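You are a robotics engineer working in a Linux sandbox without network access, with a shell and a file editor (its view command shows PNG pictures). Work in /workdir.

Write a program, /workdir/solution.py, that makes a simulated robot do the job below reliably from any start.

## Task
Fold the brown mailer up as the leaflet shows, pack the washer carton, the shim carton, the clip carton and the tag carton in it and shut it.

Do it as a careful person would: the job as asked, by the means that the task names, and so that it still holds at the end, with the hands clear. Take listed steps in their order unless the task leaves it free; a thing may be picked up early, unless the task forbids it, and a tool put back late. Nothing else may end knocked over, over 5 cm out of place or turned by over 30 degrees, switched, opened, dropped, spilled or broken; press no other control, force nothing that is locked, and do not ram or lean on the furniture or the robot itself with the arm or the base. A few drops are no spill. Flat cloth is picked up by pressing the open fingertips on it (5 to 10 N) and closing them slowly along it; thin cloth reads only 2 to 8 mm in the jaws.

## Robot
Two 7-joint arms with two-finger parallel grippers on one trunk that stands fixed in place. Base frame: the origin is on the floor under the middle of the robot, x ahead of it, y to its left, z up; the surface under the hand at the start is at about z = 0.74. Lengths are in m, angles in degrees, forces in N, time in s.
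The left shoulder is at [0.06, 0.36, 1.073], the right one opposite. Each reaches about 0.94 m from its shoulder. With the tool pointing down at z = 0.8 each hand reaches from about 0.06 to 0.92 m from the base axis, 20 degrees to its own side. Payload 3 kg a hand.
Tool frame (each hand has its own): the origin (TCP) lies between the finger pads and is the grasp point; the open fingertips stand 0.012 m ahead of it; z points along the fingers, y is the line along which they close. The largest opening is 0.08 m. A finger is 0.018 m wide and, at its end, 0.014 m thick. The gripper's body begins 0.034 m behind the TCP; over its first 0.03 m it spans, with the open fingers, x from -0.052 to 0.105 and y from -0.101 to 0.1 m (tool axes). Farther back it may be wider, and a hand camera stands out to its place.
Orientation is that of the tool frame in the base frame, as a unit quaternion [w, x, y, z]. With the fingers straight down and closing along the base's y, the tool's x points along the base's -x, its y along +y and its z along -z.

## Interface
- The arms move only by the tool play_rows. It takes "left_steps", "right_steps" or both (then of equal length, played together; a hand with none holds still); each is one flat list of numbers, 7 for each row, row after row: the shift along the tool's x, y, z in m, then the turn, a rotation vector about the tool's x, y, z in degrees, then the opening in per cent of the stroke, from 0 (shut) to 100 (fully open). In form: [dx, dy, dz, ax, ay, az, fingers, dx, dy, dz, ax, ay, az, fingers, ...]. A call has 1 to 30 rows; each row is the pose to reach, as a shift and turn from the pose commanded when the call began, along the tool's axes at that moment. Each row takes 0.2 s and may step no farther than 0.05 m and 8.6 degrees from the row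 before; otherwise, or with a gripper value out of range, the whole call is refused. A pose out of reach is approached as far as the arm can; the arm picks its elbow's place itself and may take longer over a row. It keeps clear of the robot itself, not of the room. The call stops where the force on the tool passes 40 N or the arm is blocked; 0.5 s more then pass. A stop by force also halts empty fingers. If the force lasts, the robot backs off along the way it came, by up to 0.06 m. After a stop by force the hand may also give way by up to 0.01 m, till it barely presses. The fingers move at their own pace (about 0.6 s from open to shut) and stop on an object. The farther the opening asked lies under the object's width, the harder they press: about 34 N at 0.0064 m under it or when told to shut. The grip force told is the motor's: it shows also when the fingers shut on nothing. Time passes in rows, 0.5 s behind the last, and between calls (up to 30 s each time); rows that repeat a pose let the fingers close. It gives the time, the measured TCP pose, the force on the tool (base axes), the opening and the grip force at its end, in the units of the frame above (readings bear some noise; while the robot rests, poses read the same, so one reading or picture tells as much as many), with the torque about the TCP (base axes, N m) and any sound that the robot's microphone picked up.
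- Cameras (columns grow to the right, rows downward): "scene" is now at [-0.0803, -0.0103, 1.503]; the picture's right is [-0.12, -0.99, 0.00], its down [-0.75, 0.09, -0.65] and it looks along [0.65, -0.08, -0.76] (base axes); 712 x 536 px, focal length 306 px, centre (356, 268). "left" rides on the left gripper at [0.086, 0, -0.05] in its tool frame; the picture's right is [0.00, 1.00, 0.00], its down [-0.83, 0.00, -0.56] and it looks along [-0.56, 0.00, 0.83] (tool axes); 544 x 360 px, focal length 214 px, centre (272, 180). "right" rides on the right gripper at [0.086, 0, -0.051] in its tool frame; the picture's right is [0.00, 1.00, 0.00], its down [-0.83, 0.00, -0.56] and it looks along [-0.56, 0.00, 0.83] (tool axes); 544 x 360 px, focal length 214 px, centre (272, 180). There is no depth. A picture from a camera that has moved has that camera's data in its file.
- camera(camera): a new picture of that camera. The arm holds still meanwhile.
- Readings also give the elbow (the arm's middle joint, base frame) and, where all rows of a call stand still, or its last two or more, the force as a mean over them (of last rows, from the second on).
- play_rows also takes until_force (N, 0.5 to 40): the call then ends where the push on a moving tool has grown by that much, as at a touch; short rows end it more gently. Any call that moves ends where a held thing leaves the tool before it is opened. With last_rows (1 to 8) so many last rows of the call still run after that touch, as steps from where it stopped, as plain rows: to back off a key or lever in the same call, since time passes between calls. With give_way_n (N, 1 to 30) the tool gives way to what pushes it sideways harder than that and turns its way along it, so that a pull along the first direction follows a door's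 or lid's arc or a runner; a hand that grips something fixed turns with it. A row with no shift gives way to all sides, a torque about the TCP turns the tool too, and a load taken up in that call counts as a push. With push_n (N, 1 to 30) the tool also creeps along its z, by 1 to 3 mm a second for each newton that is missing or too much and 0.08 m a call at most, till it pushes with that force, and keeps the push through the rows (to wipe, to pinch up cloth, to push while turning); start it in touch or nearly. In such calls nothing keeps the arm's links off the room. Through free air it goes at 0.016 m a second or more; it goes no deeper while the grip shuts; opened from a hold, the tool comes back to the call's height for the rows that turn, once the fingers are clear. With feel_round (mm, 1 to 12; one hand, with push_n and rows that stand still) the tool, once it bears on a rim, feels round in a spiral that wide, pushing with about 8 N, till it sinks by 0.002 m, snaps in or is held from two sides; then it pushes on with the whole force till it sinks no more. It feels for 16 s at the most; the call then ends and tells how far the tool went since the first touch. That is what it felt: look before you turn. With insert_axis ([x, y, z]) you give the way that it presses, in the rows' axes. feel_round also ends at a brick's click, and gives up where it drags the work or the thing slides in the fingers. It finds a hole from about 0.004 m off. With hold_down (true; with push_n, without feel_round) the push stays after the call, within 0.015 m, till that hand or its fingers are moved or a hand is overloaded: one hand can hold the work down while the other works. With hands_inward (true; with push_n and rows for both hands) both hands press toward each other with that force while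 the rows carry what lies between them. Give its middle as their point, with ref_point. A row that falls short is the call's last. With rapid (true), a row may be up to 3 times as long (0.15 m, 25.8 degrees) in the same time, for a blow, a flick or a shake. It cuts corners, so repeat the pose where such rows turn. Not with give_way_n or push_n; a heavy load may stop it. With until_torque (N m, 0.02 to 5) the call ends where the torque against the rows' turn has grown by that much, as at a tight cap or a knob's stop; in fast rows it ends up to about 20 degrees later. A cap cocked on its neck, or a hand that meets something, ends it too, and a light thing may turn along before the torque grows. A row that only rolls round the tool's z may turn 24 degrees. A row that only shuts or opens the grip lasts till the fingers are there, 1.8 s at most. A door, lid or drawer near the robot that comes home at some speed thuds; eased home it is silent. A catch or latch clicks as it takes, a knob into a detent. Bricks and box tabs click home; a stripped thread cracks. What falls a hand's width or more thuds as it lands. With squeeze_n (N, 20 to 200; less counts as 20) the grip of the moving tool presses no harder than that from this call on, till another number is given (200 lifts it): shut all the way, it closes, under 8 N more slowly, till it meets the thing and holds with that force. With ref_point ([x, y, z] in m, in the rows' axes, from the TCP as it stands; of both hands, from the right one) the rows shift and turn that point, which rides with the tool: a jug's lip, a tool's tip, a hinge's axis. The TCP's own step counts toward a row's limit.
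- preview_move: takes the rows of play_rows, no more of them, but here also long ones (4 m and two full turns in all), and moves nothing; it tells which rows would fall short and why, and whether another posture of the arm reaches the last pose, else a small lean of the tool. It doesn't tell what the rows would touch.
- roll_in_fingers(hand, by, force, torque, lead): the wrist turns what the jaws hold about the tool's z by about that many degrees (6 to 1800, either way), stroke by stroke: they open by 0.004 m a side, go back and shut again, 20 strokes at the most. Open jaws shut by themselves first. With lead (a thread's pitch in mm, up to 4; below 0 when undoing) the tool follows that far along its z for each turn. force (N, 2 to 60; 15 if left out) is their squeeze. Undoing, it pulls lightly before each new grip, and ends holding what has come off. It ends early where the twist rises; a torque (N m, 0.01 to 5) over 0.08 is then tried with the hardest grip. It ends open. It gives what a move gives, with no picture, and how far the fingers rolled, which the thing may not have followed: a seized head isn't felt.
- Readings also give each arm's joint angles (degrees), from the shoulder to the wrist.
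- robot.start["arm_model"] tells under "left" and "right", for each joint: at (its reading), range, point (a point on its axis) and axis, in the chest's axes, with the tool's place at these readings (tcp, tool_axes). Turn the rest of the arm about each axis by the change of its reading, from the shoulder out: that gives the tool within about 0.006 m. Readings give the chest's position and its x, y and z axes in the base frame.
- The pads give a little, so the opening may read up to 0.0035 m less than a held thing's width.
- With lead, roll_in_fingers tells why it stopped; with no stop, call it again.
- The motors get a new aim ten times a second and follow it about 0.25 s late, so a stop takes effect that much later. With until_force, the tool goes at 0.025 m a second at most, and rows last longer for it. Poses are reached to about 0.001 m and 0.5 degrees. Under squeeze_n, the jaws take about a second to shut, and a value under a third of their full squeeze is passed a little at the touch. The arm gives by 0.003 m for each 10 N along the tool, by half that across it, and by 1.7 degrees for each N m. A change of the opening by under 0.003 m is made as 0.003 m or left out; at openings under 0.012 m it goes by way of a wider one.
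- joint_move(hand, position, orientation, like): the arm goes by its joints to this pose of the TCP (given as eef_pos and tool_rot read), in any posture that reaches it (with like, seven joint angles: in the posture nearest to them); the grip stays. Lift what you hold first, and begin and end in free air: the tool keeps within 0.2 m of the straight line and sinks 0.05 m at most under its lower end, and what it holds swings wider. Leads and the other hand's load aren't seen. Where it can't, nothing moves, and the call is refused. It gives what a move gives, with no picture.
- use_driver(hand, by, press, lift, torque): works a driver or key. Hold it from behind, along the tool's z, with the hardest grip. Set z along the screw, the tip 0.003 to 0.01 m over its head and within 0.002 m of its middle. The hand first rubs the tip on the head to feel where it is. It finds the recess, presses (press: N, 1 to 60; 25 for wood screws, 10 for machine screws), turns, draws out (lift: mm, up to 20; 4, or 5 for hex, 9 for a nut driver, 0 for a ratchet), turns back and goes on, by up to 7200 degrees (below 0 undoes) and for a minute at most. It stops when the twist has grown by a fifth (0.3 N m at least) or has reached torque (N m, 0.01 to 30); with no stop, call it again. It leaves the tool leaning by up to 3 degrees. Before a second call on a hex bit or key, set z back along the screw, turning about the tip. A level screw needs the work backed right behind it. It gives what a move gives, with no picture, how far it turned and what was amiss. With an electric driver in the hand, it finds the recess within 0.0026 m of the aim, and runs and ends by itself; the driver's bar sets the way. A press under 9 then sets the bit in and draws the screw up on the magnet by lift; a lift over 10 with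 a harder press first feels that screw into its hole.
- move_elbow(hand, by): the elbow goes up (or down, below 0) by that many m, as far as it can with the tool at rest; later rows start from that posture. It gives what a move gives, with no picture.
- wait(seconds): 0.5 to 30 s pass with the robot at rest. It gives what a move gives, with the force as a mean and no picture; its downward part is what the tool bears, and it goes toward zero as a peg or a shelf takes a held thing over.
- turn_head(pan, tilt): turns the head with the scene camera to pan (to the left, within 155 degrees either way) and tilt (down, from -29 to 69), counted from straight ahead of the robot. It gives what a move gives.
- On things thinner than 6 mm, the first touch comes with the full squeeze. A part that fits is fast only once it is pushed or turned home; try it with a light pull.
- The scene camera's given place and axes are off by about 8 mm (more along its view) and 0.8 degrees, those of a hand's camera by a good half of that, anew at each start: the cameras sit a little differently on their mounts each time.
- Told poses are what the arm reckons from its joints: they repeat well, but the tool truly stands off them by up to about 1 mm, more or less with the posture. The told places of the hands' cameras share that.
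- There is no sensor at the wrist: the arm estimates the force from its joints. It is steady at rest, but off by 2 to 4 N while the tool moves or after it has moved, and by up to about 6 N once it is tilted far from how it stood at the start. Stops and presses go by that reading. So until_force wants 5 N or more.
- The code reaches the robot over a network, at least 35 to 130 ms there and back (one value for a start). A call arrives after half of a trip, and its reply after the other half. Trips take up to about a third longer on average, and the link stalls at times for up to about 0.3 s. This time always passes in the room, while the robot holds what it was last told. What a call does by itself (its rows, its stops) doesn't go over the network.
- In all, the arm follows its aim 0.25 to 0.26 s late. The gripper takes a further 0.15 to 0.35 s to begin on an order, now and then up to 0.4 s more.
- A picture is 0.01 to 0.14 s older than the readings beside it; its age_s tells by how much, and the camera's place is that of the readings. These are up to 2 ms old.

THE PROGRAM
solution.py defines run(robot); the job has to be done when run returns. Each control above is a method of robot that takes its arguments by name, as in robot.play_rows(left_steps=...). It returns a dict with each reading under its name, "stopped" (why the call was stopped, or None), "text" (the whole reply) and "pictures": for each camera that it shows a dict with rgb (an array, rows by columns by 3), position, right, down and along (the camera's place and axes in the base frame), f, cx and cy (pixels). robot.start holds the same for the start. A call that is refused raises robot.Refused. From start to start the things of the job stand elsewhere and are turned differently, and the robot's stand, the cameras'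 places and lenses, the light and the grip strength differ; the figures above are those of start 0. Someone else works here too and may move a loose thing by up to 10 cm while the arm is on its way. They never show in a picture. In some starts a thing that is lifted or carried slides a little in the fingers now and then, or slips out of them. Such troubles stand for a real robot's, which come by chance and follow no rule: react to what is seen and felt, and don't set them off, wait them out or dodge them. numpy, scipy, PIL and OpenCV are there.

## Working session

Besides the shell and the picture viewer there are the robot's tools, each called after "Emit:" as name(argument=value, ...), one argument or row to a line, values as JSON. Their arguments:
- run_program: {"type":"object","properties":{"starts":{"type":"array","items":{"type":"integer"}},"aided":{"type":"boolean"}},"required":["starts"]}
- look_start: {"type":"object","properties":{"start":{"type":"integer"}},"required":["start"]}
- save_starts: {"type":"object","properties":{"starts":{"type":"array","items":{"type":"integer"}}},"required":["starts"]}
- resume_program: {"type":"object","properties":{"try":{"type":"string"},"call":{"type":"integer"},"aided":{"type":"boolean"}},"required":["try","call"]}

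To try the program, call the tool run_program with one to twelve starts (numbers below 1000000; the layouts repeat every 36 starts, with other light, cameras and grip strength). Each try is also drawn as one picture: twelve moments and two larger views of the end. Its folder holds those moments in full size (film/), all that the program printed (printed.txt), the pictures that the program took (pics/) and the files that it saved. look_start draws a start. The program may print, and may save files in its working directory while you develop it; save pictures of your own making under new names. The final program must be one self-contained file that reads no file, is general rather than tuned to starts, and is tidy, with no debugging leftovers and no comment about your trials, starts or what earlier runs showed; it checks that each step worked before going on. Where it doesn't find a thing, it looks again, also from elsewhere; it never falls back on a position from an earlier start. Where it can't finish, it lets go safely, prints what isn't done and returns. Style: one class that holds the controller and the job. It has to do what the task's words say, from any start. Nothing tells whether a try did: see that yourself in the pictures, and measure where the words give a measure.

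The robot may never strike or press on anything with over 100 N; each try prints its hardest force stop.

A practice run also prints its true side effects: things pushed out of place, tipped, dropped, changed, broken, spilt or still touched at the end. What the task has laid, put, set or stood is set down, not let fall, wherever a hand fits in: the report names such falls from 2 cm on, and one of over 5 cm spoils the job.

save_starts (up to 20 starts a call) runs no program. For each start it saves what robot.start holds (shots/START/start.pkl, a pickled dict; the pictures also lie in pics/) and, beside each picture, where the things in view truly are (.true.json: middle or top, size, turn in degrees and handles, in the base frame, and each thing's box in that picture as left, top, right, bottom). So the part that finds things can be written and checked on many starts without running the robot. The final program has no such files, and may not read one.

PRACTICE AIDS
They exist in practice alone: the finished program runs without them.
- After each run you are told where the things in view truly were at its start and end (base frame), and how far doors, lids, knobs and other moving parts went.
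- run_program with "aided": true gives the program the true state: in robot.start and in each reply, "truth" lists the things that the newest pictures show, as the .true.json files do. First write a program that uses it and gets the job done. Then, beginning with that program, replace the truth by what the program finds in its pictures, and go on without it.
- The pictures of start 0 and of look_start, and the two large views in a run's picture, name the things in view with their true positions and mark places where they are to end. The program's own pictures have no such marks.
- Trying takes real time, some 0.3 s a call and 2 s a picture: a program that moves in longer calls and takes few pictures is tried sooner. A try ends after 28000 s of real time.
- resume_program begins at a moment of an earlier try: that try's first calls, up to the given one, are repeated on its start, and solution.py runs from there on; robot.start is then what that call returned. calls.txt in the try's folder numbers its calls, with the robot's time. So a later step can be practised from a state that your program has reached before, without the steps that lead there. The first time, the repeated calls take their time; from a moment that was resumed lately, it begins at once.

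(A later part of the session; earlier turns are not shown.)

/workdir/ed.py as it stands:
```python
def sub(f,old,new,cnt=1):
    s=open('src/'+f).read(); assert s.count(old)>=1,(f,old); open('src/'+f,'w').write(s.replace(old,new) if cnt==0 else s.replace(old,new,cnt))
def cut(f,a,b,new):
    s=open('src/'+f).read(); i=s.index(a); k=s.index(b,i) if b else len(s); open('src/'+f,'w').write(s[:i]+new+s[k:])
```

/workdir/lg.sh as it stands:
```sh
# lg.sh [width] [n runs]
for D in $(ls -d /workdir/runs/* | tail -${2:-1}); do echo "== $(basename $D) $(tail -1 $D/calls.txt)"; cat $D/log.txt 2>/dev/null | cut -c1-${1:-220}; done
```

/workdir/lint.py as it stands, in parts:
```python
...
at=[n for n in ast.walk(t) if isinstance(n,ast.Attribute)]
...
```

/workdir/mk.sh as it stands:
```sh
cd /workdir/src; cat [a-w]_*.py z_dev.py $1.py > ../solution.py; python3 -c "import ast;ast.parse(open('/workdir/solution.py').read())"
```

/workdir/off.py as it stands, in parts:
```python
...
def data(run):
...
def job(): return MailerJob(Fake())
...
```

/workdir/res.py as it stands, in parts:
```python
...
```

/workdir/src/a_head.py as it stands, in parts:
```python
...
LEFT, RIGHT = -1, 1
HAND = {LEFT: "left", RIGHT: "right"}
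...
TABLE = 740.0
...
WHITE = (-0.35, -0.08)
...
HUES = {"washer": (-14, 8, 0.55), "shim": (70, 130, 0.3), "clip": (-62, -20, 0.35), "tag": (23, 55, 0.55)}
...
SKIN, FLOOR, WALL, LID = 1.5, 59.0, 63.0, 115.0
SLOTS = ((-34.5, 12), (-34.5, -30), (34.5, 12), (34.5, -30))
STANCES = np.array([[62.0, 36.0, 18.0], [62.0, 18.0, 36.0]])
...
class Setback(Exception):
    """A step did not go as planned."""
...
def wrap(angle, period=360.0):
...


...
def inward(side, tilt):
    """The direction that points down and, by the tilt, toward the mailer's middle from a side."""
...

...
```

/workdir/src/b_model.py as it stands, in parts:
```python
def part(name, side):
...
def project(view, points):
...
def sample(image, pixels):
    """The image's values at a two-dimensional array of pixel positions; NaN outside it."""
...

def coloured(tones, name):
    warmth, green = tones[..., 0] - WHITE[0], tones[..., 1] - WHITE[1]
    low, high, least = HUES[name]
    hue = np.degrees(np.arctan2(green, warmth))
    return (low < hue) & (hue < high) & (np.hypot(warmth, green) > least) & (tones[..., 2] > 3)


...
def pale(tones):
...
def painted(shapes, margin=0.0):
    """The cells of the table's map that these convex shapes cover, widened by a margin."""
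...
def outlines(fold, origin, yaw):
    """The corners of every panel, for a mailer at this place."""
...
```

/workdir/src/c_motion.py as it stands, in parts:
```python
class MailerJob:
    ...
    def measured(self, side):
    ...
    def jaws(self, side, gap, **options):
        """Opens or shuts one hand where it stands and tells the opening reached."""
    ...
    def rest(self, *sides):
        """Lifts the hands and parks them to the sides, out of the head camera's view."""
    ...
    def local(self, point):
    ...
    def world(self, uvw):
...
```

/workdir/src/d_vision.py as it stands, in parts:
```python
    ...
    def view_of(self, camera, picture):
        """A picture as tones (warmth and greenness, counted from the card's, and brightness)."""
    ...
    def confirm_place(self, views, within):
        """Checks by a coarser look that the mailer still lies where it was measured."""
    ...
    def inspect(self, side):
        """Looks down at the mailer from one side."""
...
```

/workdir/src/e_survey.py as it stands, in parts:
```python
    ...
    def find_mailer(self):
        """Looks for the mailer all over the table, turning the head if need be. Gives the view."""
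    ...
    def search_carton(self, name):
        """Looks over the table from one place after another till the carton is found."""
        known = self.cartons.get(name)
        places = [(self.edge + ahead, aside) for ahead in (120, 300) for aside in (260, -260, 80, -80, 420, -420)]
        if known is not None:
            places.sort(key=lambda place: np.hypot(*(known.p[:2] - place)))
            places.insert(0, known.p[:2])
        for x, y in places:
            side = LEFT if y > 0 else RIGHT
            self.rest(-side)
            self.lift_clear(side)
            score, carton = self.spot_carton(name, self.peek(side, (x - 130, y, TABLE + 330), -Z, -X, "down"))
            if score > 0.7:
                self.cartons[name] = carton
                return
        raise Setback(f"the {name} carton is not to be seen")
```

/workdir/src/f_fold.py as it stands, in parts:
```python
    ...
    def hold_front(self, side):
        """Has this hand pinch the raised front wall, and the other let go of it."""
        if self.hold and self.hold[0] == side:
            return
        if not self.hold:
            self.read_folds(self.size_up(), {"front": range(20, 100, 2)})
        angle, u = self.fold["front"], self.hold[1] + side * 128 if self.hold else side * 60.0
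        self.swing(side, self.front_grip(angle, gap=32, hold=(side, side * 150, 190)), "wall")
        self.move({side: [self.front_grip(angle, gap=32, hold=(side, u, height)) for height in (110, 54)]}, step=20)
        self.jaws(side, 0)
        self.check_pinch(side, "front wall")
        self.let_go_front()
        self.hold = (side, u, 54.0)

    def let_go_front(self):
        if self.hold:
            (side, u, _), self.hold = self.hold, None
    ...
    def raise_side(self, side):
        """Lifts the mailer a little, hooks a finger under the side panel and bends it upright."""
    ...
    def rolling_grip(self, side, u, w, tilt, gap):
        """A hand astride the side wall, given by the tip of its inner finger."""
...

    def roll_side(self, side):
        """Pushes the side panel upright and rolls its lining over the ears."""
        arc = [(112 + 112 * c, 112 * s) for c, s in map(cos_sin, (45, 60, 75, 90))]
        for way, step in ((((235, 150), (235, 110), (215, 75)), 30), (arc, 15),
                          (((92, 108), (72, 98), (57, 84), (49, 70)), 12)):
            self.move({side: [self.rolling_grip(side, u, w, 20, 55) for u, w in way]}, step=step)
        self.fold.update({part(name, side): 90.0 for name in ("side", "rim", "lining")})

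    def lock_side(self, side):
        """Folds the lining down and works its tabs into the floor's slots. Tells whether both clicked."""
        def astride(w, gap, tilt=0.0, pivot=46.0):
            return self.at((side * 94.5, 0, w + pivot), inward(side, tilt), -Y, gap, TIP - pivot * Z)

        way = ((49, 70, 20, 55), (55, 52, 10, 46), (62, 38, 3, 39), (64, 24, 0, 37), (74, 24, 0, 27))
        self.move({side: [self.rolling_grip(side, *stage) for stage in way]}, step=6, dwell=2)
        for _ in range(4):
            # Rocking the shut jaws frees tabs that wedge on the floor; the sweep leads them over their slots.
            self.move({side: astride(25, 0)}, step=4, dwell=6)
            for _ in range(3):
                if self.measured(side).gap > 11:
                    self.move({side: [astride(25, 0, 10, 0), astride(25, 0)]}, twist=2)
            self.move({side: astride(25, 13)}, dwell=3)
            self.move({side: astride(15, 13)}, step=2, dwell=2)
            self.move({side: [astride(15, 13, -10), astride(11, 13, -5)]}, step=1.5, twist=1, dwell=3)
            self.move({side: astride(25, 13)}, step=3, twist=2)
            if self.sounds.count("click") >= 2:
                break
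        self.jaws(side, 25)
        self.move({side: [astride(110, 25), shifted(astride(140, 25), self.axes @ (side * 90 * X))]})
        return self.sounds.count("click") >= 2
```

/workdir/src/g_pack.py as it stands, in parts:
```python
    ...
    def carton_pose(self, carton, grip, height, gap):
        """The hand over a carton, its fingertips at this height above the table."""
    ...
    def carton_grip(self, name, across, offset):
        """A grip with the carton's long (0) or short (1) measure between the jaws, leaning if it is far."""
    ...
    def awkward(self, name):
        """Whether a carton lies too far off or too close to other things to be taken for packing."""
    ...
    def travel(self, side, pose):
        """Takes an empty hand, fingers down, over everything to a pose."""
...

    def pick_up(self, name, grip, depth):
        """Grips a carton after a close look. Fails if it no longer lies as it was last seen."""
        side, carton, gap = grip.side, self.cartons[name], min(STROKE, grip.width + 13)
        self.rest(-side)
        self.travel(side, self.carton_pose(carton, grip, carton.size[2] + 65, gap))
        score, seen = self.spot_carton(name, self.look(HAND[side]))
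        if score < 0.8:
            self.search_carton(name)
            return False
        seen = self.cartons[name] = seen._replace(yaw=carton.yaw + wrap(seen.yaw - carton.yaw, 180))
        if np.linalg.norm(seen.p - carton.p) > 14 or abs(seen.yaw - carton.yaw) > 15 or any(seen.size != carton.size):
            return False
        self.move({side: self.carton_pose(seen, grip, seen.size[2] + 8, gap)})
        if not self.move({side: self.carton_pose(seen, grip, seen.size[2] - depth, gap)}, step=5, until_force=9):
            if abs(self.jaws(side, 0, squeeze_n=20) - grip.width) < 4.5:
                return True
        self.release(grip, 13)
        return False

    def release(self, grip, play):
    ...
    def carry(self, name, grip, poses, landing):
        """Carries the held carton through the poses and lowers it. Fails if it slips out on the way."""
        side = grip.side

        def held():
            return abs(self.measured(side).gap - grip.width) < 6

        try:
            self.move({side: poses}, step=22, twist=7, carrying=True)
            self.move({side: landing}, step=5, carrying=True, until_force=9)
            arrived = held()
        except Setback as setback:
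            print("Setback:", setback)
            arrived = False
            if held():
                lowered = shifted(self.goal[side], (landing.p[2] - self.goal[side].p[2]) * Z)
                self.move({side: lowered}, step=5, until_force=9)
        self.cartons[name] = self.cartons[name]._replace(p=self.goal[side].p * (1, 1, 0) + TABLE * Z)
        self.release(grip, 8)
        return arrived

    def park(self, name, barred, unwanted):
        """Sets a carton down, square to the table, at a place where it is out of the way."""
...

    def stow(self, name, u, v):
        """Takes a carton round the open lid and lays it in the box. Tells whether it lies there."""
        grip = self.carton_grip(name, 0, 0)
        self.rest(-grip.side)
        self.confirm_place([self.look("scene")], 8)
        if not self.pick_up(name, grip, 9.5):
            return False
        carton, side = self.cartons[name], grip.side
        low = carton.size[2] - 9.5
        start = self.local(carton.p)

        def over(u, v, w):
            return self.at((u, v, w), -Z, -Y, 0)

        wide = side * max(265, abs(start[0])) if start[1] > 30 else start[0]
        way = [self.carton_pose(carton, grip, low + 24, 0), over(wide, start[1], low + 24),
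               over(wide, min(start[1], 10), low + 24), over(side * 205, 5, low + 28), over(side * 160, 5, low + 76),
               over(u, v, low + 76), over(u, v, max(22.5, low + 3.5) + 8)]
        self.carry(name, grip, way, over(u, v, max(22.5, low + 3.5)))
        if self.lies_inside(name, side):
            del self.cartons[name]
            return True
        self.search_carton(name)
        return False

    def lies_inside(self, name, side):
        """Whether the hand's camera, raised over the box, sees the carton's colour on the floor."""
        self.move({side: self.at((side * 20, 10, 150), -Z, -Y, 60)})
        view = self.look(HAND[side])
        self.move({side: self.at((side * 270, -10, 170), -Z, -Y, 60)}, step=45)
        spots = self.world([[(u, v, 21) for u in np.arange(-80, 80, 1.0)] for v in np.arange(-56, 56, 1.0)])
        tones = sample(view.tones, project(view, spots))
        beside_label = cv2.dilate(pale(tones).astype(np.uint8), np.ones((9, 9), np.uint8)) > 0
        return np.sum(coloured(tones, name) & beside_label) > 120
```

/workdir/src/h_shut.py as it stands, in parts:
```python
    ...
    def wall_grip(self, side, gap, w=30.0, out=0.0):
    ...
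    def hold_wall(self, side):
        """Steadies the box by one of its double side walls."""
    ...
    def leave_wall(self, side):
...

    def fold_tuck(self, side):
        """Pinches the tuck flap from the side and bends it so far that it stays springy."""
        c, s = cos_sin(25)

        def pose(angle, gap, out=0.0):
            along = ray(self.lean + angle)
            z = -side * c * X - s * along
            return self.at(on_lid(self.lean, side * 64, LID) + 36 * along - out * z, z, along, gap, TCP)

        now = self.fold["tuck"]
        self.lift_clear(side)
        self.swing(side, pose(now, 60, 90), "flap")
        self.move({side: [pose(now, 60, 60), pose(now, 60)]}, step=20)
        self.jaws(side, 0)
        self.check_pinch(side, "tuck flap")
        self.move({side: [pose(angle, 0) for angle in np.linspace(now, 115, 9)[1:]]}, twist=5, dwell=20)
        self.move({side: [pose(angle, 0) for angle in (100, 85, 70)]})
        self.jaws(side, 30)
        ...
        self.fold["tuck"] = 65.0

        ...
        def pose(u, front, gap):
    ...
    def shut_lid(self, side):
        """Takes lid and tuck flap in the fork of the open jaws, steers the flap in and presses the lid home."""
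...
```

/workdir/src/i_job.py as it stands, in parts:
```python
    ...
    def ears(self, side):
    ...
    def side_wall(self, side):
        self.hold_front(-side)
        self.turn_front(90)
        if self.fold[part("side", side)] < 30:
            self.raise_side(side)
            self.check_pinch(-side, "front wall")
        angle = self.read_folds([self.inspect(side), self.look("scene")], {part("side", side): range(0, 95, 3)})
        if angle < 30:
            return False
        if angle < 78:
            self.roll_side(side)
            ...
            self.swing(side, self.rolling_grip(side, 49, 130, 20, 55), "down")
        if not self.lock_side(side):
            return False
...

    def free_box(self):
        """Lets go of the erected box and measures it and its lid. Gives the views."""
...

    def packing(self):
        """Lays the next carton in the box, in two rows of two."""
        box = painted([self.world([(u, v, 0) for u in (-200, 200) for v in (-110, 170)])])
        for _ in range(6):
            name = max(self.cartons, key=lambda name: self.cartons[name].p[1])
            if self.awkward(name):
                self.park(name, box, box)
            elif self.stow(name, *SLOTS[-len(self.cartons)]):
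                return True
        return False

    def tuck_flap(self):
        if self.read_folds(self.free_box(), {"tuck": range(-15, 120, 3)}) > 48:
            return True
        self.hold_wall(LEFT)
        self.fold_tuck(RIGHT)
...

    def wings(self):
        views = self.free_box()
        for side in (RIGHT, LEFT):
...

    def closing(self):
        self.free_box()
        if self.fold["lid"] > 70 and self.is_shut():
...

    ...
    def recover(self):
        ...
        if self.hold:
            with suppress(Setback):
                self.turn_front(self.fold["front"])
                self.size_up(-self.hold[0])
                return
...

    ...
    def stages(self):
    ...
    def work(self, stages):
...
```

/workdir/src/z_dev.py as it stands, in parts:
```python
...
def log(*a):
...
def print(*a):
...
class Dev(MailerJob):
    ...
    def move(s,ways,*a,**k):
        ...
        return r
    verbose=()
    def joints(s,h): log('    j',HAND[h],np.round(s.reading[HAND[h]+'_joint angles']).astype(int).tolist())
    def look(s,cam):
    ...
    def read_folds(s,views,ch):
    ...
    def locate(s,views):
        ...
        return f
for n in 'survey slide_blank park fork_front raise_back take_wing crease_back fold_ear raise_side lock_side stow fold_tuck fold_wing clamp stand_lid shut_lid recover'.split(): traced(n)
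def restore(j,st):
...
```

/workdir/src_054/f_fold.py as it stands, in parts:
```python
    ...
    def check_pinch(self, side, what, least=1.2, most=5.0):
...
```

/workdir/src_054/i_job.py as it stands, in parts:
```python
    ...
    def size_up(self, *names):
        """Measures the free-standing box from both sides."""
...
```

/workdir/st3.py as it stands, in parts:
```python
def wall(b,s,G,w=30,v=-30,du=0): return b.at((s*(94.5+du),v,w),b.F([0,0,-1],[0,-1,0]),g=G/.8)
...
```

```bash
cd /workdir && python3 - <<'E'
from ed import *
cut('f_fold.py','    def roll_side(','', '''    def roll_side(self, side):
        """Pushes the side panel upright and rolls its lining over the ears."""
        if self.fold[part("lining", side)]:
            ways = [([(235, 150, 20, 55), (140, 140, 50, 80), (125, 89, 50, 80)], 25),
                    ([(89, 96, 50, 80), (69, 106, 50, 80), (50, 110, 50, 80), (49, 70, 20, 55)], 10)]
        else:
            ways = [([(235, 150, 20, 55), (235, 110, 20, 55), (215, 75, 20, 55)], 30),
                    ([(112 + 112 * c, 112 * s, 20, 55) for c, s in map(cos_sin, (45, 60, 75, 90))], 15),
                    ([(u, w, 20, 55) for u, w in ((92, 108), (72, 98), (57, 84), (49, 70))], 12)]
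        for way, step in ways:
            self.move({side: [self.rolling_grip(side, *stage) for stage in way]}, step=step)
        self.fold.update({part(name, side): 90.0 for name in ("side", "rim", "lining")})

    def lock_side(self, side):
        """Folds the lining down and works its tabs into the floor's slots. Tells whether both clicked."""
        def astride(w, gap, tilt=0.0, u=94.5):
            return self.at((side * u, 0, w), inward(side, tilt), -Y, gap)

        way = ((49, 70, 20, 55), (55, 52, 10, 46), (62, 38, 3, 39), (64, 24, 0, 37))
        self.move({side: [self.rolling_grip(side, *stage) for stage in way]}, step=6)
        for _ in range(3):
            # Jaws that lean outward lift the lining as they shut, so that its tabs do not wedge on the floor.
            self.move({side: astride(25, 30, -10, 88)}, step=4, twist=4, dwell=3)
            self.move({side: astride(25, 0, -10, 95.5)}, step=2, dwell=5)
            self.move({side: astride(25, 0)}, twist=3, dwell=2)
            if self.measured(side).gap < 11:
                break
        for w in (18, 17, 18.5, 16, 17.5, 15):
            # Under the palm's press, shutting and opening the jaws sweeps the tabs over their slots.
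            self.move({side: astride(25, 14)}, step=3, dwell=3)
            self.move({side: astride(w, 14)}, step=2, dwell=2)
            self.move({side: astride(w, 0)}, dwell=5, squeeze_n=20)
            self.move({side: astride(w - 2, 13)}, dwell=5, squeeze_n=200)
            if self.sounds.count("click") >= 2:
                self.move({side: astride(12, 13)}, step=2, dwell=8)
                break
        self.move({side: astride(25, 13)}, step=3)
        self.jaws(side, 25)
        self.move({side: [astride(110, 25), astride(140, 25, u=185)]})
        return self.sounds.count("click") >= 2
''')
cut('i_job.py','''        if self.fold[part("side", side)] < 30:''','''        if not self.lock_side(side):''','''        if self.fold[part("side", side)] < 30:
            self.raise_side(side)
            self.check_pinch(-side, "front wall")
        if self.read_folds([self.inspect(side), self.look("scene")], {part("side", side): range(0, 95, 3)}) < 30:
            return False
        self.roll_side(side)
''')
sub('i_job.py','''            self.let_go_front()
        self.find_mailer()
''','''            self.let_go_front()
        self.find_mailer()
        if self.fold["front"] > 25:
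            self.size_up()
''')
sub('a_head.py','SLOTS = ((-34.5, 12), (-34.5, -30), (34.5, 12), (34.5, -30))','''# Each carton's place in the box: the hand's u and v, and how far the carton juts out toward the lid.
SLOTS = ((-35, 8, 11), (-35, -32, 4), (35, 8, 11), (35, -32, 4))''')
cut('g_pack.py','    def stow(','    def lies_inside','''    def stow(self, name, u, v, offset):
        """Takes a carton round the open lid and lays it in the box. Tells whether it lies there."""
        grip = self.carton_grip(name, 0, offset)
        self.rest(-grip.side)
        self.confirm_place([self.look("scene")], 9)
        if not self.pick_up(name, grip, 9):
            return False
        carton, side = self.cartons[name], grip.side
        low = carton.size[2] - 9
        start = self.local(carton.p)

        def over(u, v, w, tilt=0.0):
            return self.at((u, v, w), inward(-np.sign(u), tilt), -Y, 0)

        # The hand's body stays above the walls; its lean keeps the outer finger off the side wall.
        wide = side * max(265, abs(start[0])) if start[1] > 30 else start[0]
        end = max(25.5, low + 6)
        way = [self.carton_pose(carton, grip, low + 24, 0), over(wide, start[1], low + 24),
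               over(wide, min(start[1], 0), low + 24), over(side * 205, -5, low + 28), over(side * 160, -5, low + 78),
               over(u, v, low + 78, 5), over(u, v, end + 8, 5)]
        self.carry(name, grip, way, over(u, v, end, 5))
        if self.lies_inside(name, side):
            return True
        self.search_carton(name)
        return False

''')
sub('g_pack.py','''        spots = self.world([[(u, v, 21) for''','''        with suppress(Setback):
            self.locate([view])
        spots = self.world([[(u, v, 21) for''')
sub('g_pack.py','''        if self.lies_inside(name, side):
            return True''','''        if self.lies_inside(name, side):
            del self.cartons[name]
            return True''')
sub('g_pack.py','self.release(grip, 8)','self.release(grip, 6)')
sub('z_dev.py',"    verbose=()","    verbose=('lock_side',)")
E
cat > ex.txt <<'E'
j.verbose=('lock_side','roll_side','main')
j.k=6
j.fold.update({'side-':50,'rim-':90,'lining-':90})
j.work(j.stages()[6:])
E
python3 res.py 061_start1:232 ex.txt; python3 lint.py
```

```text
undefined set()
attrs set()
```

Emit:
resume_program(
  try="061_start1",
  call=232,
  aided=true,
)

```text
start 1: the program ran to its end; ended at 701 s after 186 calls; force stops 8, the hardest at 40 N; side effects: none; picture: runs/066_start1/film.png
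truly, at the start (base frame, m): brown mailer middle [0.471, -0.068, 0.741], turned -81.0 degrees; washer carton middle [0.541, 0.259, 0.749], turned -9.0 degrees; brown mailer inside top [0.475, -0.067, 0.743], turned -81.0 degrees; shim carton middle [0.729, 0.132, 0.749], turned 34.0 degrees; clip carton middle [0.507, -0.363, 0.749], turned 49.0 degrees; tag carton middle [0.604, -0.283, 0.749], turned 141.0 degrees; brown mailer right inner wall middle [0.503, -0.264, 0.741], turned to 0.0 degrees (shut 90.0, open 0.0); brown mailer right wall top middle [0.497, -0.23, 0.741], turned to 0.0 degrees (shut 90.0, open 0.0); brown mailer right outer wall middle [0.492, -0.196, 0.741], turned to -0.0 degrees (shut 90.0, open 0.0); knurled nut middle [0.488, -0.465, 0.749], turned -90.0 degrees; brown mailer right back ear middle [0.579, -0.173, 0.741], turned to 0.0 degrees (shut 90.0, open 0.0); brown mailer right front ear middle [0.402, -0.201, 0.741], turned to -0.0 degrees (shut 90.0, open 0.0); brown mailer left inner wall middle [0.44, 0.129, 0.741], turned to 0.0 degrees (shut 90.0, open 0.0); clamp strap middle [0.563, -0.5, 0.746], turned -90.0 degrees; heel block middle [0.648, -0.47, 0.75], turned -90.0 degrees; brown mailer left wall top middle [0.446, 0.095, 0.741], turned to 0.0 degrees (shut 90.0, open 0.0)
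truly, at the end (base frame, m): brown mailer middle [0.453, -0.006, 0.741], turned -90.0 degrees; washer carton middle [0.474, 0.031, 0.752], turned -89.0 degrees; brown mailer inside top [0.457, -0.006, 0.743], turned -90.0 degrees; shim carton middle [0.447, 0.131, 0.749], turned 89.0 degrees; clip carton middle [0.506, -0.369, 0.749], turned 0.0 degrees; tag carton middle [0.66, -0.281, 0.749], turned 180.0 degrees; knurled nut middle [0.488, -0.465, 0.749], turned -90.0 degrees; thick washer middle [0.488, -0.535, 0.744], turned -90.0 degrees; clamp strap middle [0.563, -0.5, 0.746], turned -90.0 degrees; brown mailer right lid wing middle [0.531, -0.116, 0.86], turned to 0.3 degrees (shut 90.0, open 0.0); brown mailer left lid wing middle [0.53, 0.105, 0.86], turned to 0.7 degrees (shut 90.0, open 0.0); brown mailer right wall top middle [0.454, -0.101, 0.804], turned to 92.5 degrees (shut 90.0, open 0.0); brown mailer left wall top middle [0.453, 0.089, 0.804], turned to 92.9 degrees (shut 90.0, open 0.0); heel block middle [0.648, -0.47, 0.75], turned -90.0 degrees; brown mailer right outer wall middle [0.454, -0.105, 0.773], turned to 89.6 degrees (shut 90.0, open 0.0); tee bolt middle [0.648, -0.535, 0.776], turned -90.0 degrees
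truly, parts that move: brown mailer right inner wall turns from 90 (shut) to 0 (open) degrees: 0 at the start, 0 to 86.9 on the way, 86.9 at the end; brown mailer right wall top turns from 90 (shut) to 0 (open) degrees: 0 at the start, 0 to 92.5 on the way, 92.5 at the end; brown mailer right outer wall turns from 90 (shut) to 0 (open) degrees: -0 at the start, -0 to 89.6 on the way, 89.6 at the end; brown mailer right back ear turns from 90 (shut) to 0 (open) degrees: 0 at the start, 0 to 89.5 on the way, 89.5 at the end; brown mailer right front ear turns from 90 (shut) to 0 (open) degrees: -0 at the start, -0 to 89.5 on the way, 89.5 at the end; brown mailer left inner wall turns from 90 (shut) to 0 (open) degrees: 0 at the start, 0 to 119 on the way, 86.4 at the end; brown mailer left wall top turns from 90 (shut) to 0 (open) degrees: 0 at the start, 0 to 93.8 on the way, 92.9 at the end; brown mailer left outer wall turns from 90 (shut) to 0 (open) degrees: 90 at the start, 48.5 to 90.4 on the way, 89.6 at the end
```

```bash
cd /workdir; sh lg.sh 170 1
```

```text
== 066_start1 418 701.4 s joint_move
   read side-=48/49
     #237 [49.2, 53.7, 51.5] tab u80.0 w83.6 tip[-150.3, 58.9] g80.0 F[0, -1, 2] G0.0
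     #238 [87.5, 53.6, 51.5] tab u32.9 w54.9 tip[-75.0, 61.6] g55.1 F[-1, 1, 1] G0.9
     #239 [87.5, 71.6, 77.5] tab u59.0 w13.6 tip[-82.9, 24.5] g36.5 F[0, 1, 1] G0.3
     #240 [90.1, 75.8, 84.4] tab u69.6 w6.0 tip[-88.0, 25.0] g28.9 F[0, 1, 0] G1.1
     #241 [90.4, 68.8, 111.2] tab u91.5 w3.1 tip[-95.7, 26.2] g11.3 F[0, 4, 2] G32.2
     #242 [90.4, 60.6, 119.0] tab u91.4 w4.0 tip[-94.1, 26.3] g9.0 F[0, 1, 4] G25.4
     #243 [89.6, 69.0, 105.8] tab u85.7 w3.5 tip[-94.1, 26.1] g14.2 F[2, 1, 0] G0.4
     #244 [89.6, 70.5, 104.4] tab u85.7 w3.3 tip[-93.7, 21.6] g14.3 F[4, 1, 8] G0.5
     #245 [90.0, 70.7, 109.4] tab u91.5 w2.9 tip[-94.5, 21.8] g9.3 F[1, 1, 9] G20.9
   note #246 lock_side: {'heard': 'click, click'}
     #246 [89.7, 84.3, 95.5] tab u90.8 w1.3 tip[-94.2, 20.3] g13.3 F[1, 0, 11] G0.1
     #247 [90.3, 89.0, 91.4] tab u91.5 w0.7 tip[-93.2, 19.4] g13.3 F[1, -2, 19] G0.0
     #248 [89.6, 88.0, 91.4] tab u90.3 w0.9 tip[-94.3, 25.6] g13.3 F[2, 1, 0] G0.0
     #250 [89.6, 88.0, 91.4] tab u90.3 w0.9 tip[-185.5, 140.3] g25.3 F[1, 2, -2] G0.1
476 #250 lock_side[-1]->True hold[1.0, 67.9, 52.0] | m[0, -1, 2] 1 t0 bw=90 fw=90 lfe=90 liw=91 low=90 lwt=88 rbe=90 riw=87 row=90 rwt=92
STAGE 6 True #250
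   locate 2.3 bare/agree 0/480 err[-0.1, 2.0] -0.3
   read lid=-17/-18
STAGE 7 True #262
   locate 2.3 bare/agree 0/193 err[1.6, 3.2] -0.4
   spot washer 0.90 [-0.3  1.2] -1
   locate 0.8 bare/agree 0/201 err[0.5, 2.5] -0.4
522 #277 stow['washer', -35, 8, 11]->True c[-36, 18, 12] 1 t0 | m[-1, -2, 1] 0 t0 bw=90 fw=90 lbe=90 liw=91 low=90 lwt=88 l=-18
STAGE 8 True #277
   locate 1.7 bare/agree 0/172 err[1.7, 2.9] -0.2
   spot shim 0.98 [-0.2 -1.3] 0
   note #287 carry: {'stopped in row 4 (left hand)': 'the held thing left the tool'}
Setback: stopped in row 4 (left hand): the held thing left the tool; the commanded pose is now the measured one ['carry', 'move', 'move']
   locate 1.7 bare/agree 0/180 err[0.7, 2.7] -0.1
   spot shim 0.95 [1.9 0.7] 1
551 #295 stow['shim', -35, -32, 4]->False c[-132, -8, 9] -1 t0 | m[-1, -3, 1] 0 t0 bw=90 fw=90 lbe=90 liw=91 low=90 lwt=88 l=-18 rwt=92
   locate 0.7 bare/agree 0/182 err[1.1, 3.2] -0.1
   spot shim 0.94 [ 1.9 -0.2] 1
   note #300 pick_up: {'stopped in row 2 (left hand)': 'the force on the tool passed its limit at 40 N (the readings are from after the stop)'}
Setback: stopped in row 2 (left hand): the force on the tool passed its limit at 40 N (the readings are from after the stop); the commanded pose is now the measured one [
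   match 0.90
   locate 6.3 bare/agree 0/437 err[-0.6, 2.2] 0.0
568 #311 recover[]->None | m[1, -2, 1] -0 t0 lbe=90 liw=86 low=90 lwt=93 rbe=90 riw=87 row=90 rwt=92
   locate 2.6 bare/agree 0/178 err[1.4, 3.2] 0.3
   spot shim 0.90 [ 1.5 -0.7] 0
   note #319 pick_up: {'stopped in row 2 (left hand)': 'the force on the tool passed its limit at 40 N (the readings are from after the stop)'}
Setback: stopped in row 2 (left hand): the force on the tool passed its limit at 40 N (the readings are from after the stop); the commanded pose is now the measured one [
   match 0.90
   locate 7.5 bare/agree 0/438 err[-0.8, 2.4] 0.1
592 #330 recover[]->None | m[1, -2, 1] -0 t0 lbe=90 liw=86 low=90 lwt=94 rfe=90 riw=87 row=90 rwt=92
   locate 2.5 bare/agree 0/181 err[0.9, 3.4] 0.3
   spot shim 0.90 [ 1.7 -0.4] 1
   note #338 pick_up: {'stopped in row 2 (left hand)': 'the force on the tool passed its limit at 40 N (the readings are from after the stop)'}
Setback: stopped in row 2 (left hand): the force on the tool passed its limit at 40 N (the readings are from after the stop); the commanded pose is now the measured one [
   match 0.90
   locate 6.7 bare/agree 0/443 err[-1.0, 1.5] -0.0
615 #349 recover[]->None | m[1, -2, 1] 0 t0 lbe=90 liw=86 low=90 lwt=93 rbe=90 riw=87 row=90 rwt=92
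   locate 2.8 bare/agree 0/179 err[1.0, 2.7] 0.2
   spot shim 0.90 [ 1.5 -0.6] 0
   note #357 pick_up: {'stopped in row 2 (left hand)': 'the force on the tool passed its limit at 40 N (the readings are from after the stop)'}
Setback: stopped in row 2 (left hand): the force on the tool passed its limit at 40 N (the readings are from after the stop); the commanded pose is now the measured one [
   match 0.90
   locate 7.2 bare/agree 0/453 err[-0.2, 2.3] 0.1
638 #368 recover[]->None | m[0, -2, 1] -0 t0 lbe=90 liw=86 low=90 lwt=94 rbe=90 riw=87 row=90 rwt=92
   locate 2.5 bare/agree 0/183 err[1.5, 3.5] 0.3
   spot shim 0.95 [ 1.9 -0.7] 1
   note #376 pick_up: {'stopped in row 2 (left hand)': 'the force on the tool passed its limit at 40 N (the readings are from after the stop)'}
Setback: stopped in row 2 (left hand): the force on the tool passed its limit at 40 N (the readings are from after the stop); the commanded pose is now the measured one [
   match 0.89
   locate 7.7 bare/agree 0/444 err[-0.9, 1.9] 0.1
662 #387 recover[]->None | m[1, -2, 1] -0 t0 liw=86 low=90 lwt=94 l=-18 rbe=90 riw=87 row=90 rwt=92
   locate 2.6 bare/agree 0/182 err[1.1, 2.9] 0.3
   spot shim 0.96 [ 1.6 -0.7] -1
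   note #395 pick_up: {'stopped in row 2 (left hand)': 'the force on the tool passed its limit at 40 N (the readings are from after the stop)'}
Setback: stopped in row 2 (left hand): the force on the tool passed its limit at 40 N (the readings are from after the stop); the commanded pose is now the measured one [
   match 0.90
   locate 9.3 bare/agree 0/434 err[-0.9, 1.5] 0.1
685 #406 recover[]->None | m[1, -1, 1] -0 t0 lbe=90 liw=86 low=90 lwt=93 rbe=90 riw=87 row=90 rwt=92
   locate 2.7 bare/agree 0/181 err[1.0, 2.8] 0.3
   spot shim 0.96 [ 1.9 -1. ] -1
   note #414 pick_up: {'stopped in row 2 (left hand)': 'the force on the tool passed its limit at 40 N (the readings are from after the stop)'}
Setback: stopped in row 2 (left hand): the force on the tool passed its limit at 40 N (the readings are from after the stop); the commanded pose is now the measured one [
STAGE 9 False #414
Not done: packing the second carton; packing the third carton; packing the fourth carton; folding the tuck flap; folding the lid's wings; shutting the lid
```

```bash
cd /workdir && python3 - <<'E'
from ed import *
sub('g_pack.py','''    def pick_up(self, name, grip, depth):''','''    def make_room(self, pose):
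        """Slides the box along the table's edge if it stands where a hand has to come down."""
        hand = painted([pose.p + np.array([(x, y, 0) for x in xs for y in (-half, half)]) @ pose.R.T
                        for xs, half in (((-32, 32), 102), ((-55, 108), 22))])
        if not np.any(painted(outlines(self.fold, self.origin, self.yaw), 6) & hand):
            return
        away = np.sign(self.origin[1] - pose.p[1])
        for shift in range(30, 300, 15):
            place = self.origin + away * shift * Y
            if not np.any(painted(outlines(self.fold, place, -90), 16) & hand):
                return self.slide_box(place)

    def pick_up(self, name, grip, depth):''')
sub('g_pack.py','''        self.rest(-side)
        self.travel(side, self.carton_pose(carton, grip, carton.size[2] + 65, gap))''','''        if self.locked:
            self.make_room(self.carton_pose(carton, grip, 0, gap))
        self.rest(-side)
        self.travel(side, self.carton_pose(carton, grip, carton.size[2] + 65, gap))''')
sub('h_shut.py','''    def fold_tuck(''','''    def slide_box(self, place):
        """Draws the box by a side wall to a place, and turns it square to the table."""
        side = LEFT if place[1] > self.origin[1] else RIGHT
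        self.rest(-side)
        self.hold_wall(side)
        self.origin, self.yaw = place, -90.0
        self.move({side: self.wall_grip(side, 0)}, step=10, twist=3, dwell=1)
        self.leave_wall(side)
        self.size_up()

    def fold_tuck(''')
sub('i_job.py','''    def tuck_flap(self):
        if self.read_folds(self.free_box(), {"tuck": range(-15, 120, 3)}) > 48:
            return True
''','''    def centred_box(self):
        """Measures the box, first bringing it back before the robot if it has strayed. Gives the views."""
        views, place = self.free_box(), np.array([self.edge + 95, self.bench, TABLE])
        if np.linalg.norm(self.origin - place) < 30 and abs(wrap(self.yaw + 90)) < 6:
            return views
        self.slide_box(place)
        return self.free_box()

    def tuck_flap(self):
        if self.read_folds(self.centred_box(), {"tuck": range(-15, 120, 3)}) > 48:
            return True
''')
sub('i_job.py','''    def wings(self):
        views = self.free_box()''','''    def wings(self):
        views = self.centred_box()''')
sub('i_job.py','''    def closing(self):
        self.free_box()''','''    def closing(self):
        self.centred_box()''')
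sub('z_dev.py',"shut_lid recover'","shut_lid recover slide_box'")
E
python3 res.py 066_start1:295 "j.k=9; j.work(j.stages()[9:])"; python3 lint.py; head -2 runs/066_start1/calls.txt; tail -1 runs/066_start1/calls.txt
```

```text
undefined set()
attrs set()
1 1.6 s joint_move
2 3.1 s joint_move
418 701.4 s joint_move
```

Emit:
resume_program(
  try="066_start1",
  call=295,
  aided=true,
)

```text
start 1: the program ran to its end; ended at 884 s after 220 calls; force stops 0; side effects: none; picture: runs/067_start1/film.png
truly, at the start (base frame, m): brown mailer middle [0.471, -0.068, 0.741], turned -81.0 degrees; washer carton middle [0.541, 0.259, 0.749], turned -9.0 degrees; brown mailer inside top [0.475, -0.067, 0.743], turned -81.0 degrees; shim carton middle [0.729, 0.132, 0.749], turned 34.0 degrees; clip carton middle [0.507, -0.363, 0.749], turned 49.0 degrees; tag carton middle [0.604, -0.283, 0.749], turned 141.0 degrees; brown mailer right inner wall middle [0.503, -0.264, 0.741], turned to 0.0 degrees (shut 90.0, open 0.0); brown mailer right wall top middle [0.497, -0.23, 0.741], turned to 0.0 degrees (shut 90.0, open 0.0); brown mailer right outer wall middle [0.492, -0.196, 0.741], turned to -0.0 degrees (shut 90.0, open 0.0); knurled nut middle [0.488, -0.465, 0.749], turned -90.0 degrees; brown mailer right back ear middle [0.579, -0.173, 0.741], turned to 0.0 degrees (shut 90.0, open 0.0); brown mailer right front ear middle [0.402, -0.201, 0.741], turned to -0.0 degrees (shut 90.0, open 0.0); brown mailer left inner wall middle [0.44, 0.129, 0.741], turned to 0.0 degrees (shut 90.0, open 0.0); clamp strap middle [0.563, -0.5, 0.746], turned -90.0 degrees; heel block middle [0.648, -0.47, 0.75], turned -90.0 degrees; brown mailer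 left wall top middle [0.446, 0.095, 0.741], turned to 0.0 degrees (shut 90.0, open 0.0)
truly, at the end (base frame, m): brown mailer middle [0.374, -0.275, 0.741], turned -52.0 degrees; washer carton middle [0.373, -0.255, 0.752], turned -52.0 degrees; brown mailer inside top [0.377, -0.272, 0.743], turned -52.0 degrees; shim carton middle [0.337, -0.27, 0.752], turned 130.0 degrees; clip carton middle [0.506, -0.402, 0.749], turned 0.0 degrees; tag carton middle [0.66, -0.281, 0.749], turned 180.0 degrees; brown mailer tuck flap middle [0.468, -0.2, 0.934], turned to -1.4 degrees (shut 90.0, open 0.0); brown mailer right lid wing middle [0.508, -0.309, 0.857], turned to 0.3 degrees (shut 90.0, open 0.0); brown mailer right wall top middle [0.433, -0.35, 0.805], turned to 84.2 degrees (shut 90.0, open 0.0); brown mailer lid middle [0.439, -0.223, 0.857], turned to -24.3 degrees (shut 90.0, open 0.0); brown mailer right inner wall middle [0.431, -0.347, 0.774], turned to 95.2 degrees (shut 90.0, open 0.0); brown mailer right outer wall middle [0.435, -0.352, 0.773], turned to 89.6 degrees (shut 90.0, open 0.0); brown mailer front wall middle [0.328, -0.312, 0.773], turned to 90.0 degrees (shut 90.0, open 0.0); brown mailer left wall top middle [0.315, -0.2, 0.805], turned to 87.6 degrees (shut 90.0, open 0.0); brown mailer back wall middle [0.42, -0.238, 0.773], turned to 89.5 degrees (shut 90.0, open 0.0); knurled nut middle [0.488, -0.465, 0.749], turned -90.0 degrees
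truly, parts that move: brown mailer right inner wall turns from 90 (shut) to 0 (open) degrees: 0 at the start, 0 to 95.6 on the way, 95.2 at the end; brown mailer right wall top turns from 90 (shut) to 0 (open) degrees: 0 at the start, 0 to 92.8 on the way, 84.2 at the end; brown mailer right outer wall turns from 90 (shut) to 0 (open) degrees: -0 at the start, -0 to 89.8 on the way, 89.6 at the end; brown mailer right back ear turns from 90 (shut) to 0 (open) degrees: 0 at the start, 0 to 89.5 on the way, 89.5 at the end; brown mailer right front ear turns from 90 (shut) to 0 (open) degrees: -0 at the start, -0 to -0 on the way, -0 at the end; brown mailer left inner wall turns from 90 (shut) to 0 (open) degrees: 0 at the start, 0 to 119 on the way, 91.8 at the end; brown mailer left wall top turns from 90 (shut) to 0 (open) degrees: 0 at the start, 0 to 89 on the way, 87.6 at the end; brown mailer front wall turns from 90 (shut) to 0 (open) degrees: 90 at the start, 89.8 to 90 on the way, 90 at the end
```

```bash
cd /workdir; sh lg.sh 150 1
```

```text
== 067_start1 511 883.1 s camera
   locate 1.4 bare/agree 0/194 err[1.1, 3.2] -0.5
   locate 1.7 bare/agree 0/513 err[-0.7, 1.7] -0.0
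574 #308 slide_box[]->None | m[1, -2, 1] 0 t0 lbe=90 liw=91 low=90 lwt=88 rbe=90 riw=90 row=90 rwt=90
   spot shim 0.00
   spot shim 0.76 [3.1 2.5] -3
585 #317 stow['shim', -35, -32, 4]->False c[-34, -30, 12] 1 t0 | m[1, -2, 1] 0 t0 fw=90 lbe=90 liw=91 low=90 lwt=88 l=-18
   locate 2.2 bare/agree 0/216 err[-0.7, 3.2] 0.3
   locate 2.4 bare/agree 0/435 err[-1.7, 1.6] 0.2
609 #330 slide_box[]->None | m[2, -2, 1] -0 t0 lbe=90 low=90 lwt=88 row=90 rwt=85
   spot shim 0.00
   spot shim 0.00
   spot shim 0.00
   spot shim 0.00
   spot shim 0.00
   spot shim 0.00
   spot shim 0.00
   spot shim 0.00
   spot shim 0.00
   spot shim 0.00
   spot shim 0.00
   spot shim 0.00
   spot shim 0.00
   spot shim 0.00
Setback: the shim carton is not to be seen ['packing', 'stow', 'pick_up', 'search_carton']
   match 0.60
Setback: joint_move was refused: it found no way there; nothing moved ['recover', 'size_up', 'inspect', 'swing', 'call', 'call']
   match 0.65
   locate 21.5 bare/agree 0/282 err[-1.3, 0.9] 0.3
680 #383 recover[]->None | m[1, -1, 1] -0 t0 lbe=90 low=90 lwt=88 rbe=90 riw=94 row=90 rwt=85
   locate 2.6 bare/agree 0/137 err[-1.1, 3.2] 0.4
   locate 2.9 bare/agree 0/239 err[-1.9, 1.7] 0.1
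712 #398 slide_box[]->None | m[2, -2, 1] -0 t0 lbe=90 low=90 lwt=88 rbe=90 row=90 rwt=84
   spot shim 0.00
   spot shim 0.66 [16.6  2.2] -89
   spot shim 0.00
   spot shim 0.00
   spot shim 0.56 [ 7.6 14.8] 76
   spot shim 0.00
   spot shim 0.00
   spot shim 0.00
   spot shim 0.00
   spot shim 0.00
   spot shim 0.00
   spot shim 0.00
   spot shim 0.00
   spot shim 0.00
Setback: the shim carton is not to be seen ['packing', 'stow', 'pick_up', 'search_carton']
   match 0.58
Setback: joint_move was refused: it found no way there; nothing moved ['recover', 'size_up', 'inspect', 'swing', 'call', 'call']
   match 0.70
   locate 12.7 bare/agree 0/201 err[-1.6, 1.5] 0.2
785 #451 recover[]->None | m[2, -1, 1] -0 t0 lwt=88 rbe=90 row=90 rwt=84
   locate 3.0 bare/agree 0/118 err[-2.7, 3.9] 0.4
   locate 4.7 bare/agree 0/258 err[-2.0, 1.7] 0.3
817 #466 slide_box[]->None | m[2, -2, 1] -0 t0 lbe=90 low=90 lwt=88 rbe=90 row=90 rwt=84
   spot shim 0.00
   spot shim 0.64 [17.2  0.9] -90
   spot shim 0.00
   spot shim 0.00
   spot shim 0.54 [ 8.5 13.8] 72
   spot shim 0.00
   spot shim 0.00
   spot shim 0.00
   spot shim 0.00
   spot shim 0.00
   spot shim 0.00
   spot shim 0.00
   spot shim 0.00
   spot shim 0.00
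Setback: the shim carton is not to be seen ['packing', 'stow', 'pick_up', 'search_carton']
   match 0.59
Setback: joint_move was refused: it found no way there; nothing moved ['recover', 'size_up', 'inspect', 'swing', 'call', 'call']
   match 0.68
Setback: joint_move was refused: it found no way there; nothing moved ['recover', 'size_up', 'inspect', 'swing', 'call', 'call']
STAGE 9 False #515
Not done: packing the second carton; packing the third carton; packing the fourth carton; folding the tuck flap; folding the lid's wings; shutting the
```

```bash
cd /workdir && cat > t15.py <<'E'
from off import *
for run in sys.argv[1:]:
  for d in data(run):
    if not d['tag'].startswith('lies_inside'): continue
    j=job(); j.tint[d['cam']]=d['tint']; j.mount[d['cam']]=d['mount']; j.origin,j.yaw=d['origin'],d['yaw']
    v=j.view_of(d['cam'],d['pic'])
    spots=j.world([[(u,w,21) for u in np.arange(-88,88,1.)] for w in np.arange(-56,56,1.)])
    t=sample(v.tones,project(v,spots))
    a,b=t[...,0]-WHITE[0],t[...,1]-WHITE[1]; hue=np.degrees(np.arctan2(b,a)); r=np.hypot(a,b)
    print(run,d['n'],{n:[int(np.sum(coloured(t,n)&(r>k))) for k in (0,.7,.9,1.1)] for n in HUES},'card r',np.round(np.nanpercentile(r[(hue>0)&(hue<25)],[50,90,99]),2))
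E
python3 t15.py 061_start5 066_start1
```

```text
061_start5 270 {'washer': [0, 0, 0, 0], 'shim': [879, 350, 0, 0], 'clip': [0, 0, 0, 0], 'tag': [536, 311, 0, 0]} card r [0.39 0.51 0.74]
061_start5 291 {'washer': [856, 655, 392, 172], 'shim': [820, 383, 50, 0], 'clip': [0, 0, 0, 0], 'tag': [810, 375, 75, 14]} card r [0.42 0.6  1.17]
061_start5 308 {'washer': [634, 515, 307, 61], 'shim': [867, 254, 7, 0], 'clip': [68, 0, 0, 0], 'tag': [3080, 1907, 1146, 775]} card r [0.39 0.63 1.1 ]
061_start5 324 {'washer': [683, 534, 331, 119], 'shim': [882, 328, 8, 0], 'clip': [1120, 943, 841, 636], 'tag': [2287, 1458, 1105, 754]} card r [0.41 0.66 1.17]
066_start1 276 {'washer': [1371, 1140, 797, 355], 'shim': [0, 0, 0, 0], 'clip': [0, 0, 0, 0], 'tag': [424, 266, 35, 0]} card r [0.39 0.6  1.17]
066_start1 291 {'washer': [1340, 1175, 828, 389], 'shim': [0, 0, 0, 0], 'clip': [0, 0, 0, 0], 'tag': [396, 198, 45, 0]} card r [0.4  0.61 1.19]
```

```bash
cd /workdir && python3 - <<'E'
from ed import *
cut('g_pack.py','        away = np.sign(','    def pick_up','''        away = np.sign(self.origin[1] - pose.p[1])
        for shift in range(30, 190, 10):
            place = self.origin + away * shift * Y
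            if abs(place[1] - self.bench) < 170 and not np.any(painted(outlines(self.fold, place, -90), 14) & hand):
                return self.slide_box(place)
        raise Setback("the box is in the hand's way")

''')
sub('g_pack.py','''lays it in the box. Tells whether it lies there."""''','''lays it in the box, then looks where it lies."""''')
sub('g_pack.py','''        if not self.pick_up(name, grip, 9):
            return False''','''        if not self.pick_up(name, grip, 9):
            return''')
sub('g_pack.py','step=22, twist=7','step=30, twist=7')
cut('g_pack.py','''        if self.lies_inside(name, side):''','','''        self.search_carton(name)

    def boxed(self, name):
        return np.all(np.abs(self.local(self.cartons[name].p)[:2]) < (90, FLOOR))

    def lies_inside(self, name):
        """Whether a hand's camera, raised over the box, sees the carton's colour on the floor."""
        side = min(HAND, key=lambda side: np.linalg.norm(self.goal[side].p - self.origin))
        self.rest(-side)
        self.travel(side, self.at((side * 20, 5, 150), -Z, -Y, 60))
        view = self.look(HAND[side])
        self.move({side: self.at((side * 270, -10, 170), -Z, -Y, 60)}, step=45)
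        with suppress(Setback):
            self.locate([view])
        spots = self.world([[(u, v, 21) for u in np.arange(-88, 88, 1.0)] for v in np.arange(-56, 56, 1.0)])
        tones = sample(view.tones, project(view, spots))
        beside_label = cv2.dilate(pale(tones).astype(np.uint8), np.ones((9, 9), np.uint8)) > 0
        return np.sum(coloured(tones, name) & beside_label) > 120 or np.sum(coloured(tones, name, 1.7)) > 250

''')
sub('b_model.py','def coloured(tones, name):','def coloured(tones, name, strength=1.0):')
sub('b_model.py','> least) &','> least * strength) &')
sub('e_survey.py','''        known = self.cartons.get(name)
        places = [''','''        known = self.cartons.get(name)
        if self.locked and self.lies_inside(name):
            self.cartons[name] = known._replace(p=self.origin)
            return
        places = [''')
sub('e_survey.py','"""Looks over the table from one place after another till the carton is found."""','"""Looks in the box, then over the table from one place after another, till the carton is found."""')
cut('i_job.py','    def packing(','    def centred_box','''    def packing(self):
        """Lays the nearest carton in the box, in two rows of two."""
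        name = min(self.cartons, key=lambda name: np.linalg.norm(self.cartons[name].p - self.origin))
        if self.boxed(name):
            self.search_carton(name)
        elif self.awkward(name):
            box = painted([self.world([(u, v, 0) for u in (-220, 220) for v in (-110, 170)])])
            self.park(name, box, box)
        else:
            self.stow(name, *SLOTS[-len(self.cartons)])
        return self.boxed(name) and bool(self.cartons.pop(name))

''')
sub('z_dev.py',"    verbose=('lock_side',)","    verbose=()")
E
cat > sm.sh <<'E'
# sm.sh N [width]: anomalies of the last N runs
for D in $(ls -d /workdir/runs/* | tail -${1:-1}); do echo "== $(basename $D) $(tail -1 $D/calls.txt)"; python3 /workdir/sm.py $D ${2:-150}; done
E
cat > sm.py <<'E'
import sys,re
L=open(sys.argv[1]+'/log.txt').read().split('\n'); W=int(sys.argv[2]); out=[]
mn=[int(m.group(1)) for l in L if (m:=re.search(r'locate [\d.]+ bare/agree \d+/(\d+)',l))]
for l in L:
    l=l.replace('; the commanded pose is now the measured one','').replace('the force on the tool ','').replace(' (the readings are from after the stop)','')
    if m:=re.search(r'#(\d+) lock_side\[(.*?)\]->(\w+)',l): out.append(f"lock{m[2]} #{m[1]} {m[3]} "+' '.join(re.findall(r'[lr]wt=\d+',l)))
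    elif m:=re.search(r"#(\d+) stow\['(\w+)'.*?( c\[.*?t\d+) \| (m\[.*?\])",l): out.append(f"stow {m[2]} #{m[1]}{m[3]} {m[4]}")
    elif m:=re.search(r'#(\d+) shut_lid.*',l): out.append(f"shut #{m[1]} "+' '.join(re.findall(r' (l=-?\d+|tf=\d+|[lr]lw=\d+)',l)))
    elif re.search(r'Setback|SETBACK|CRASH|Error|FAIL|False #|Not done|packed and|slide_box|recover\[|take_wing',l): out.append(l[:W])
    elif 'note' in l and 'click' not in l and not ('held thing' in l): out.append(l[:W])
    elif m:=re.search(r'spot \w+ ([\d.]+)',l):
        if float(m[1])<.8: out.append(l.strip())
    elif l.startswith('   read'):
        for n,a,b in re.findall(r'([a-z][a-z +-]*)=(-?\d+)/(-?\d+)',l[7:]):
            if abs(int(a)-int(b))>7 and 'side' not in n or (n=='lid' and int(b)>70): out.append(f'read {n} {a}/{b}')
print(' | '.join(out)); print('  least agree',min(mn) if mn else None)
E
sh mk.sh x2; python3 lint.py
```

```text
undefined set()
attrs set()
```

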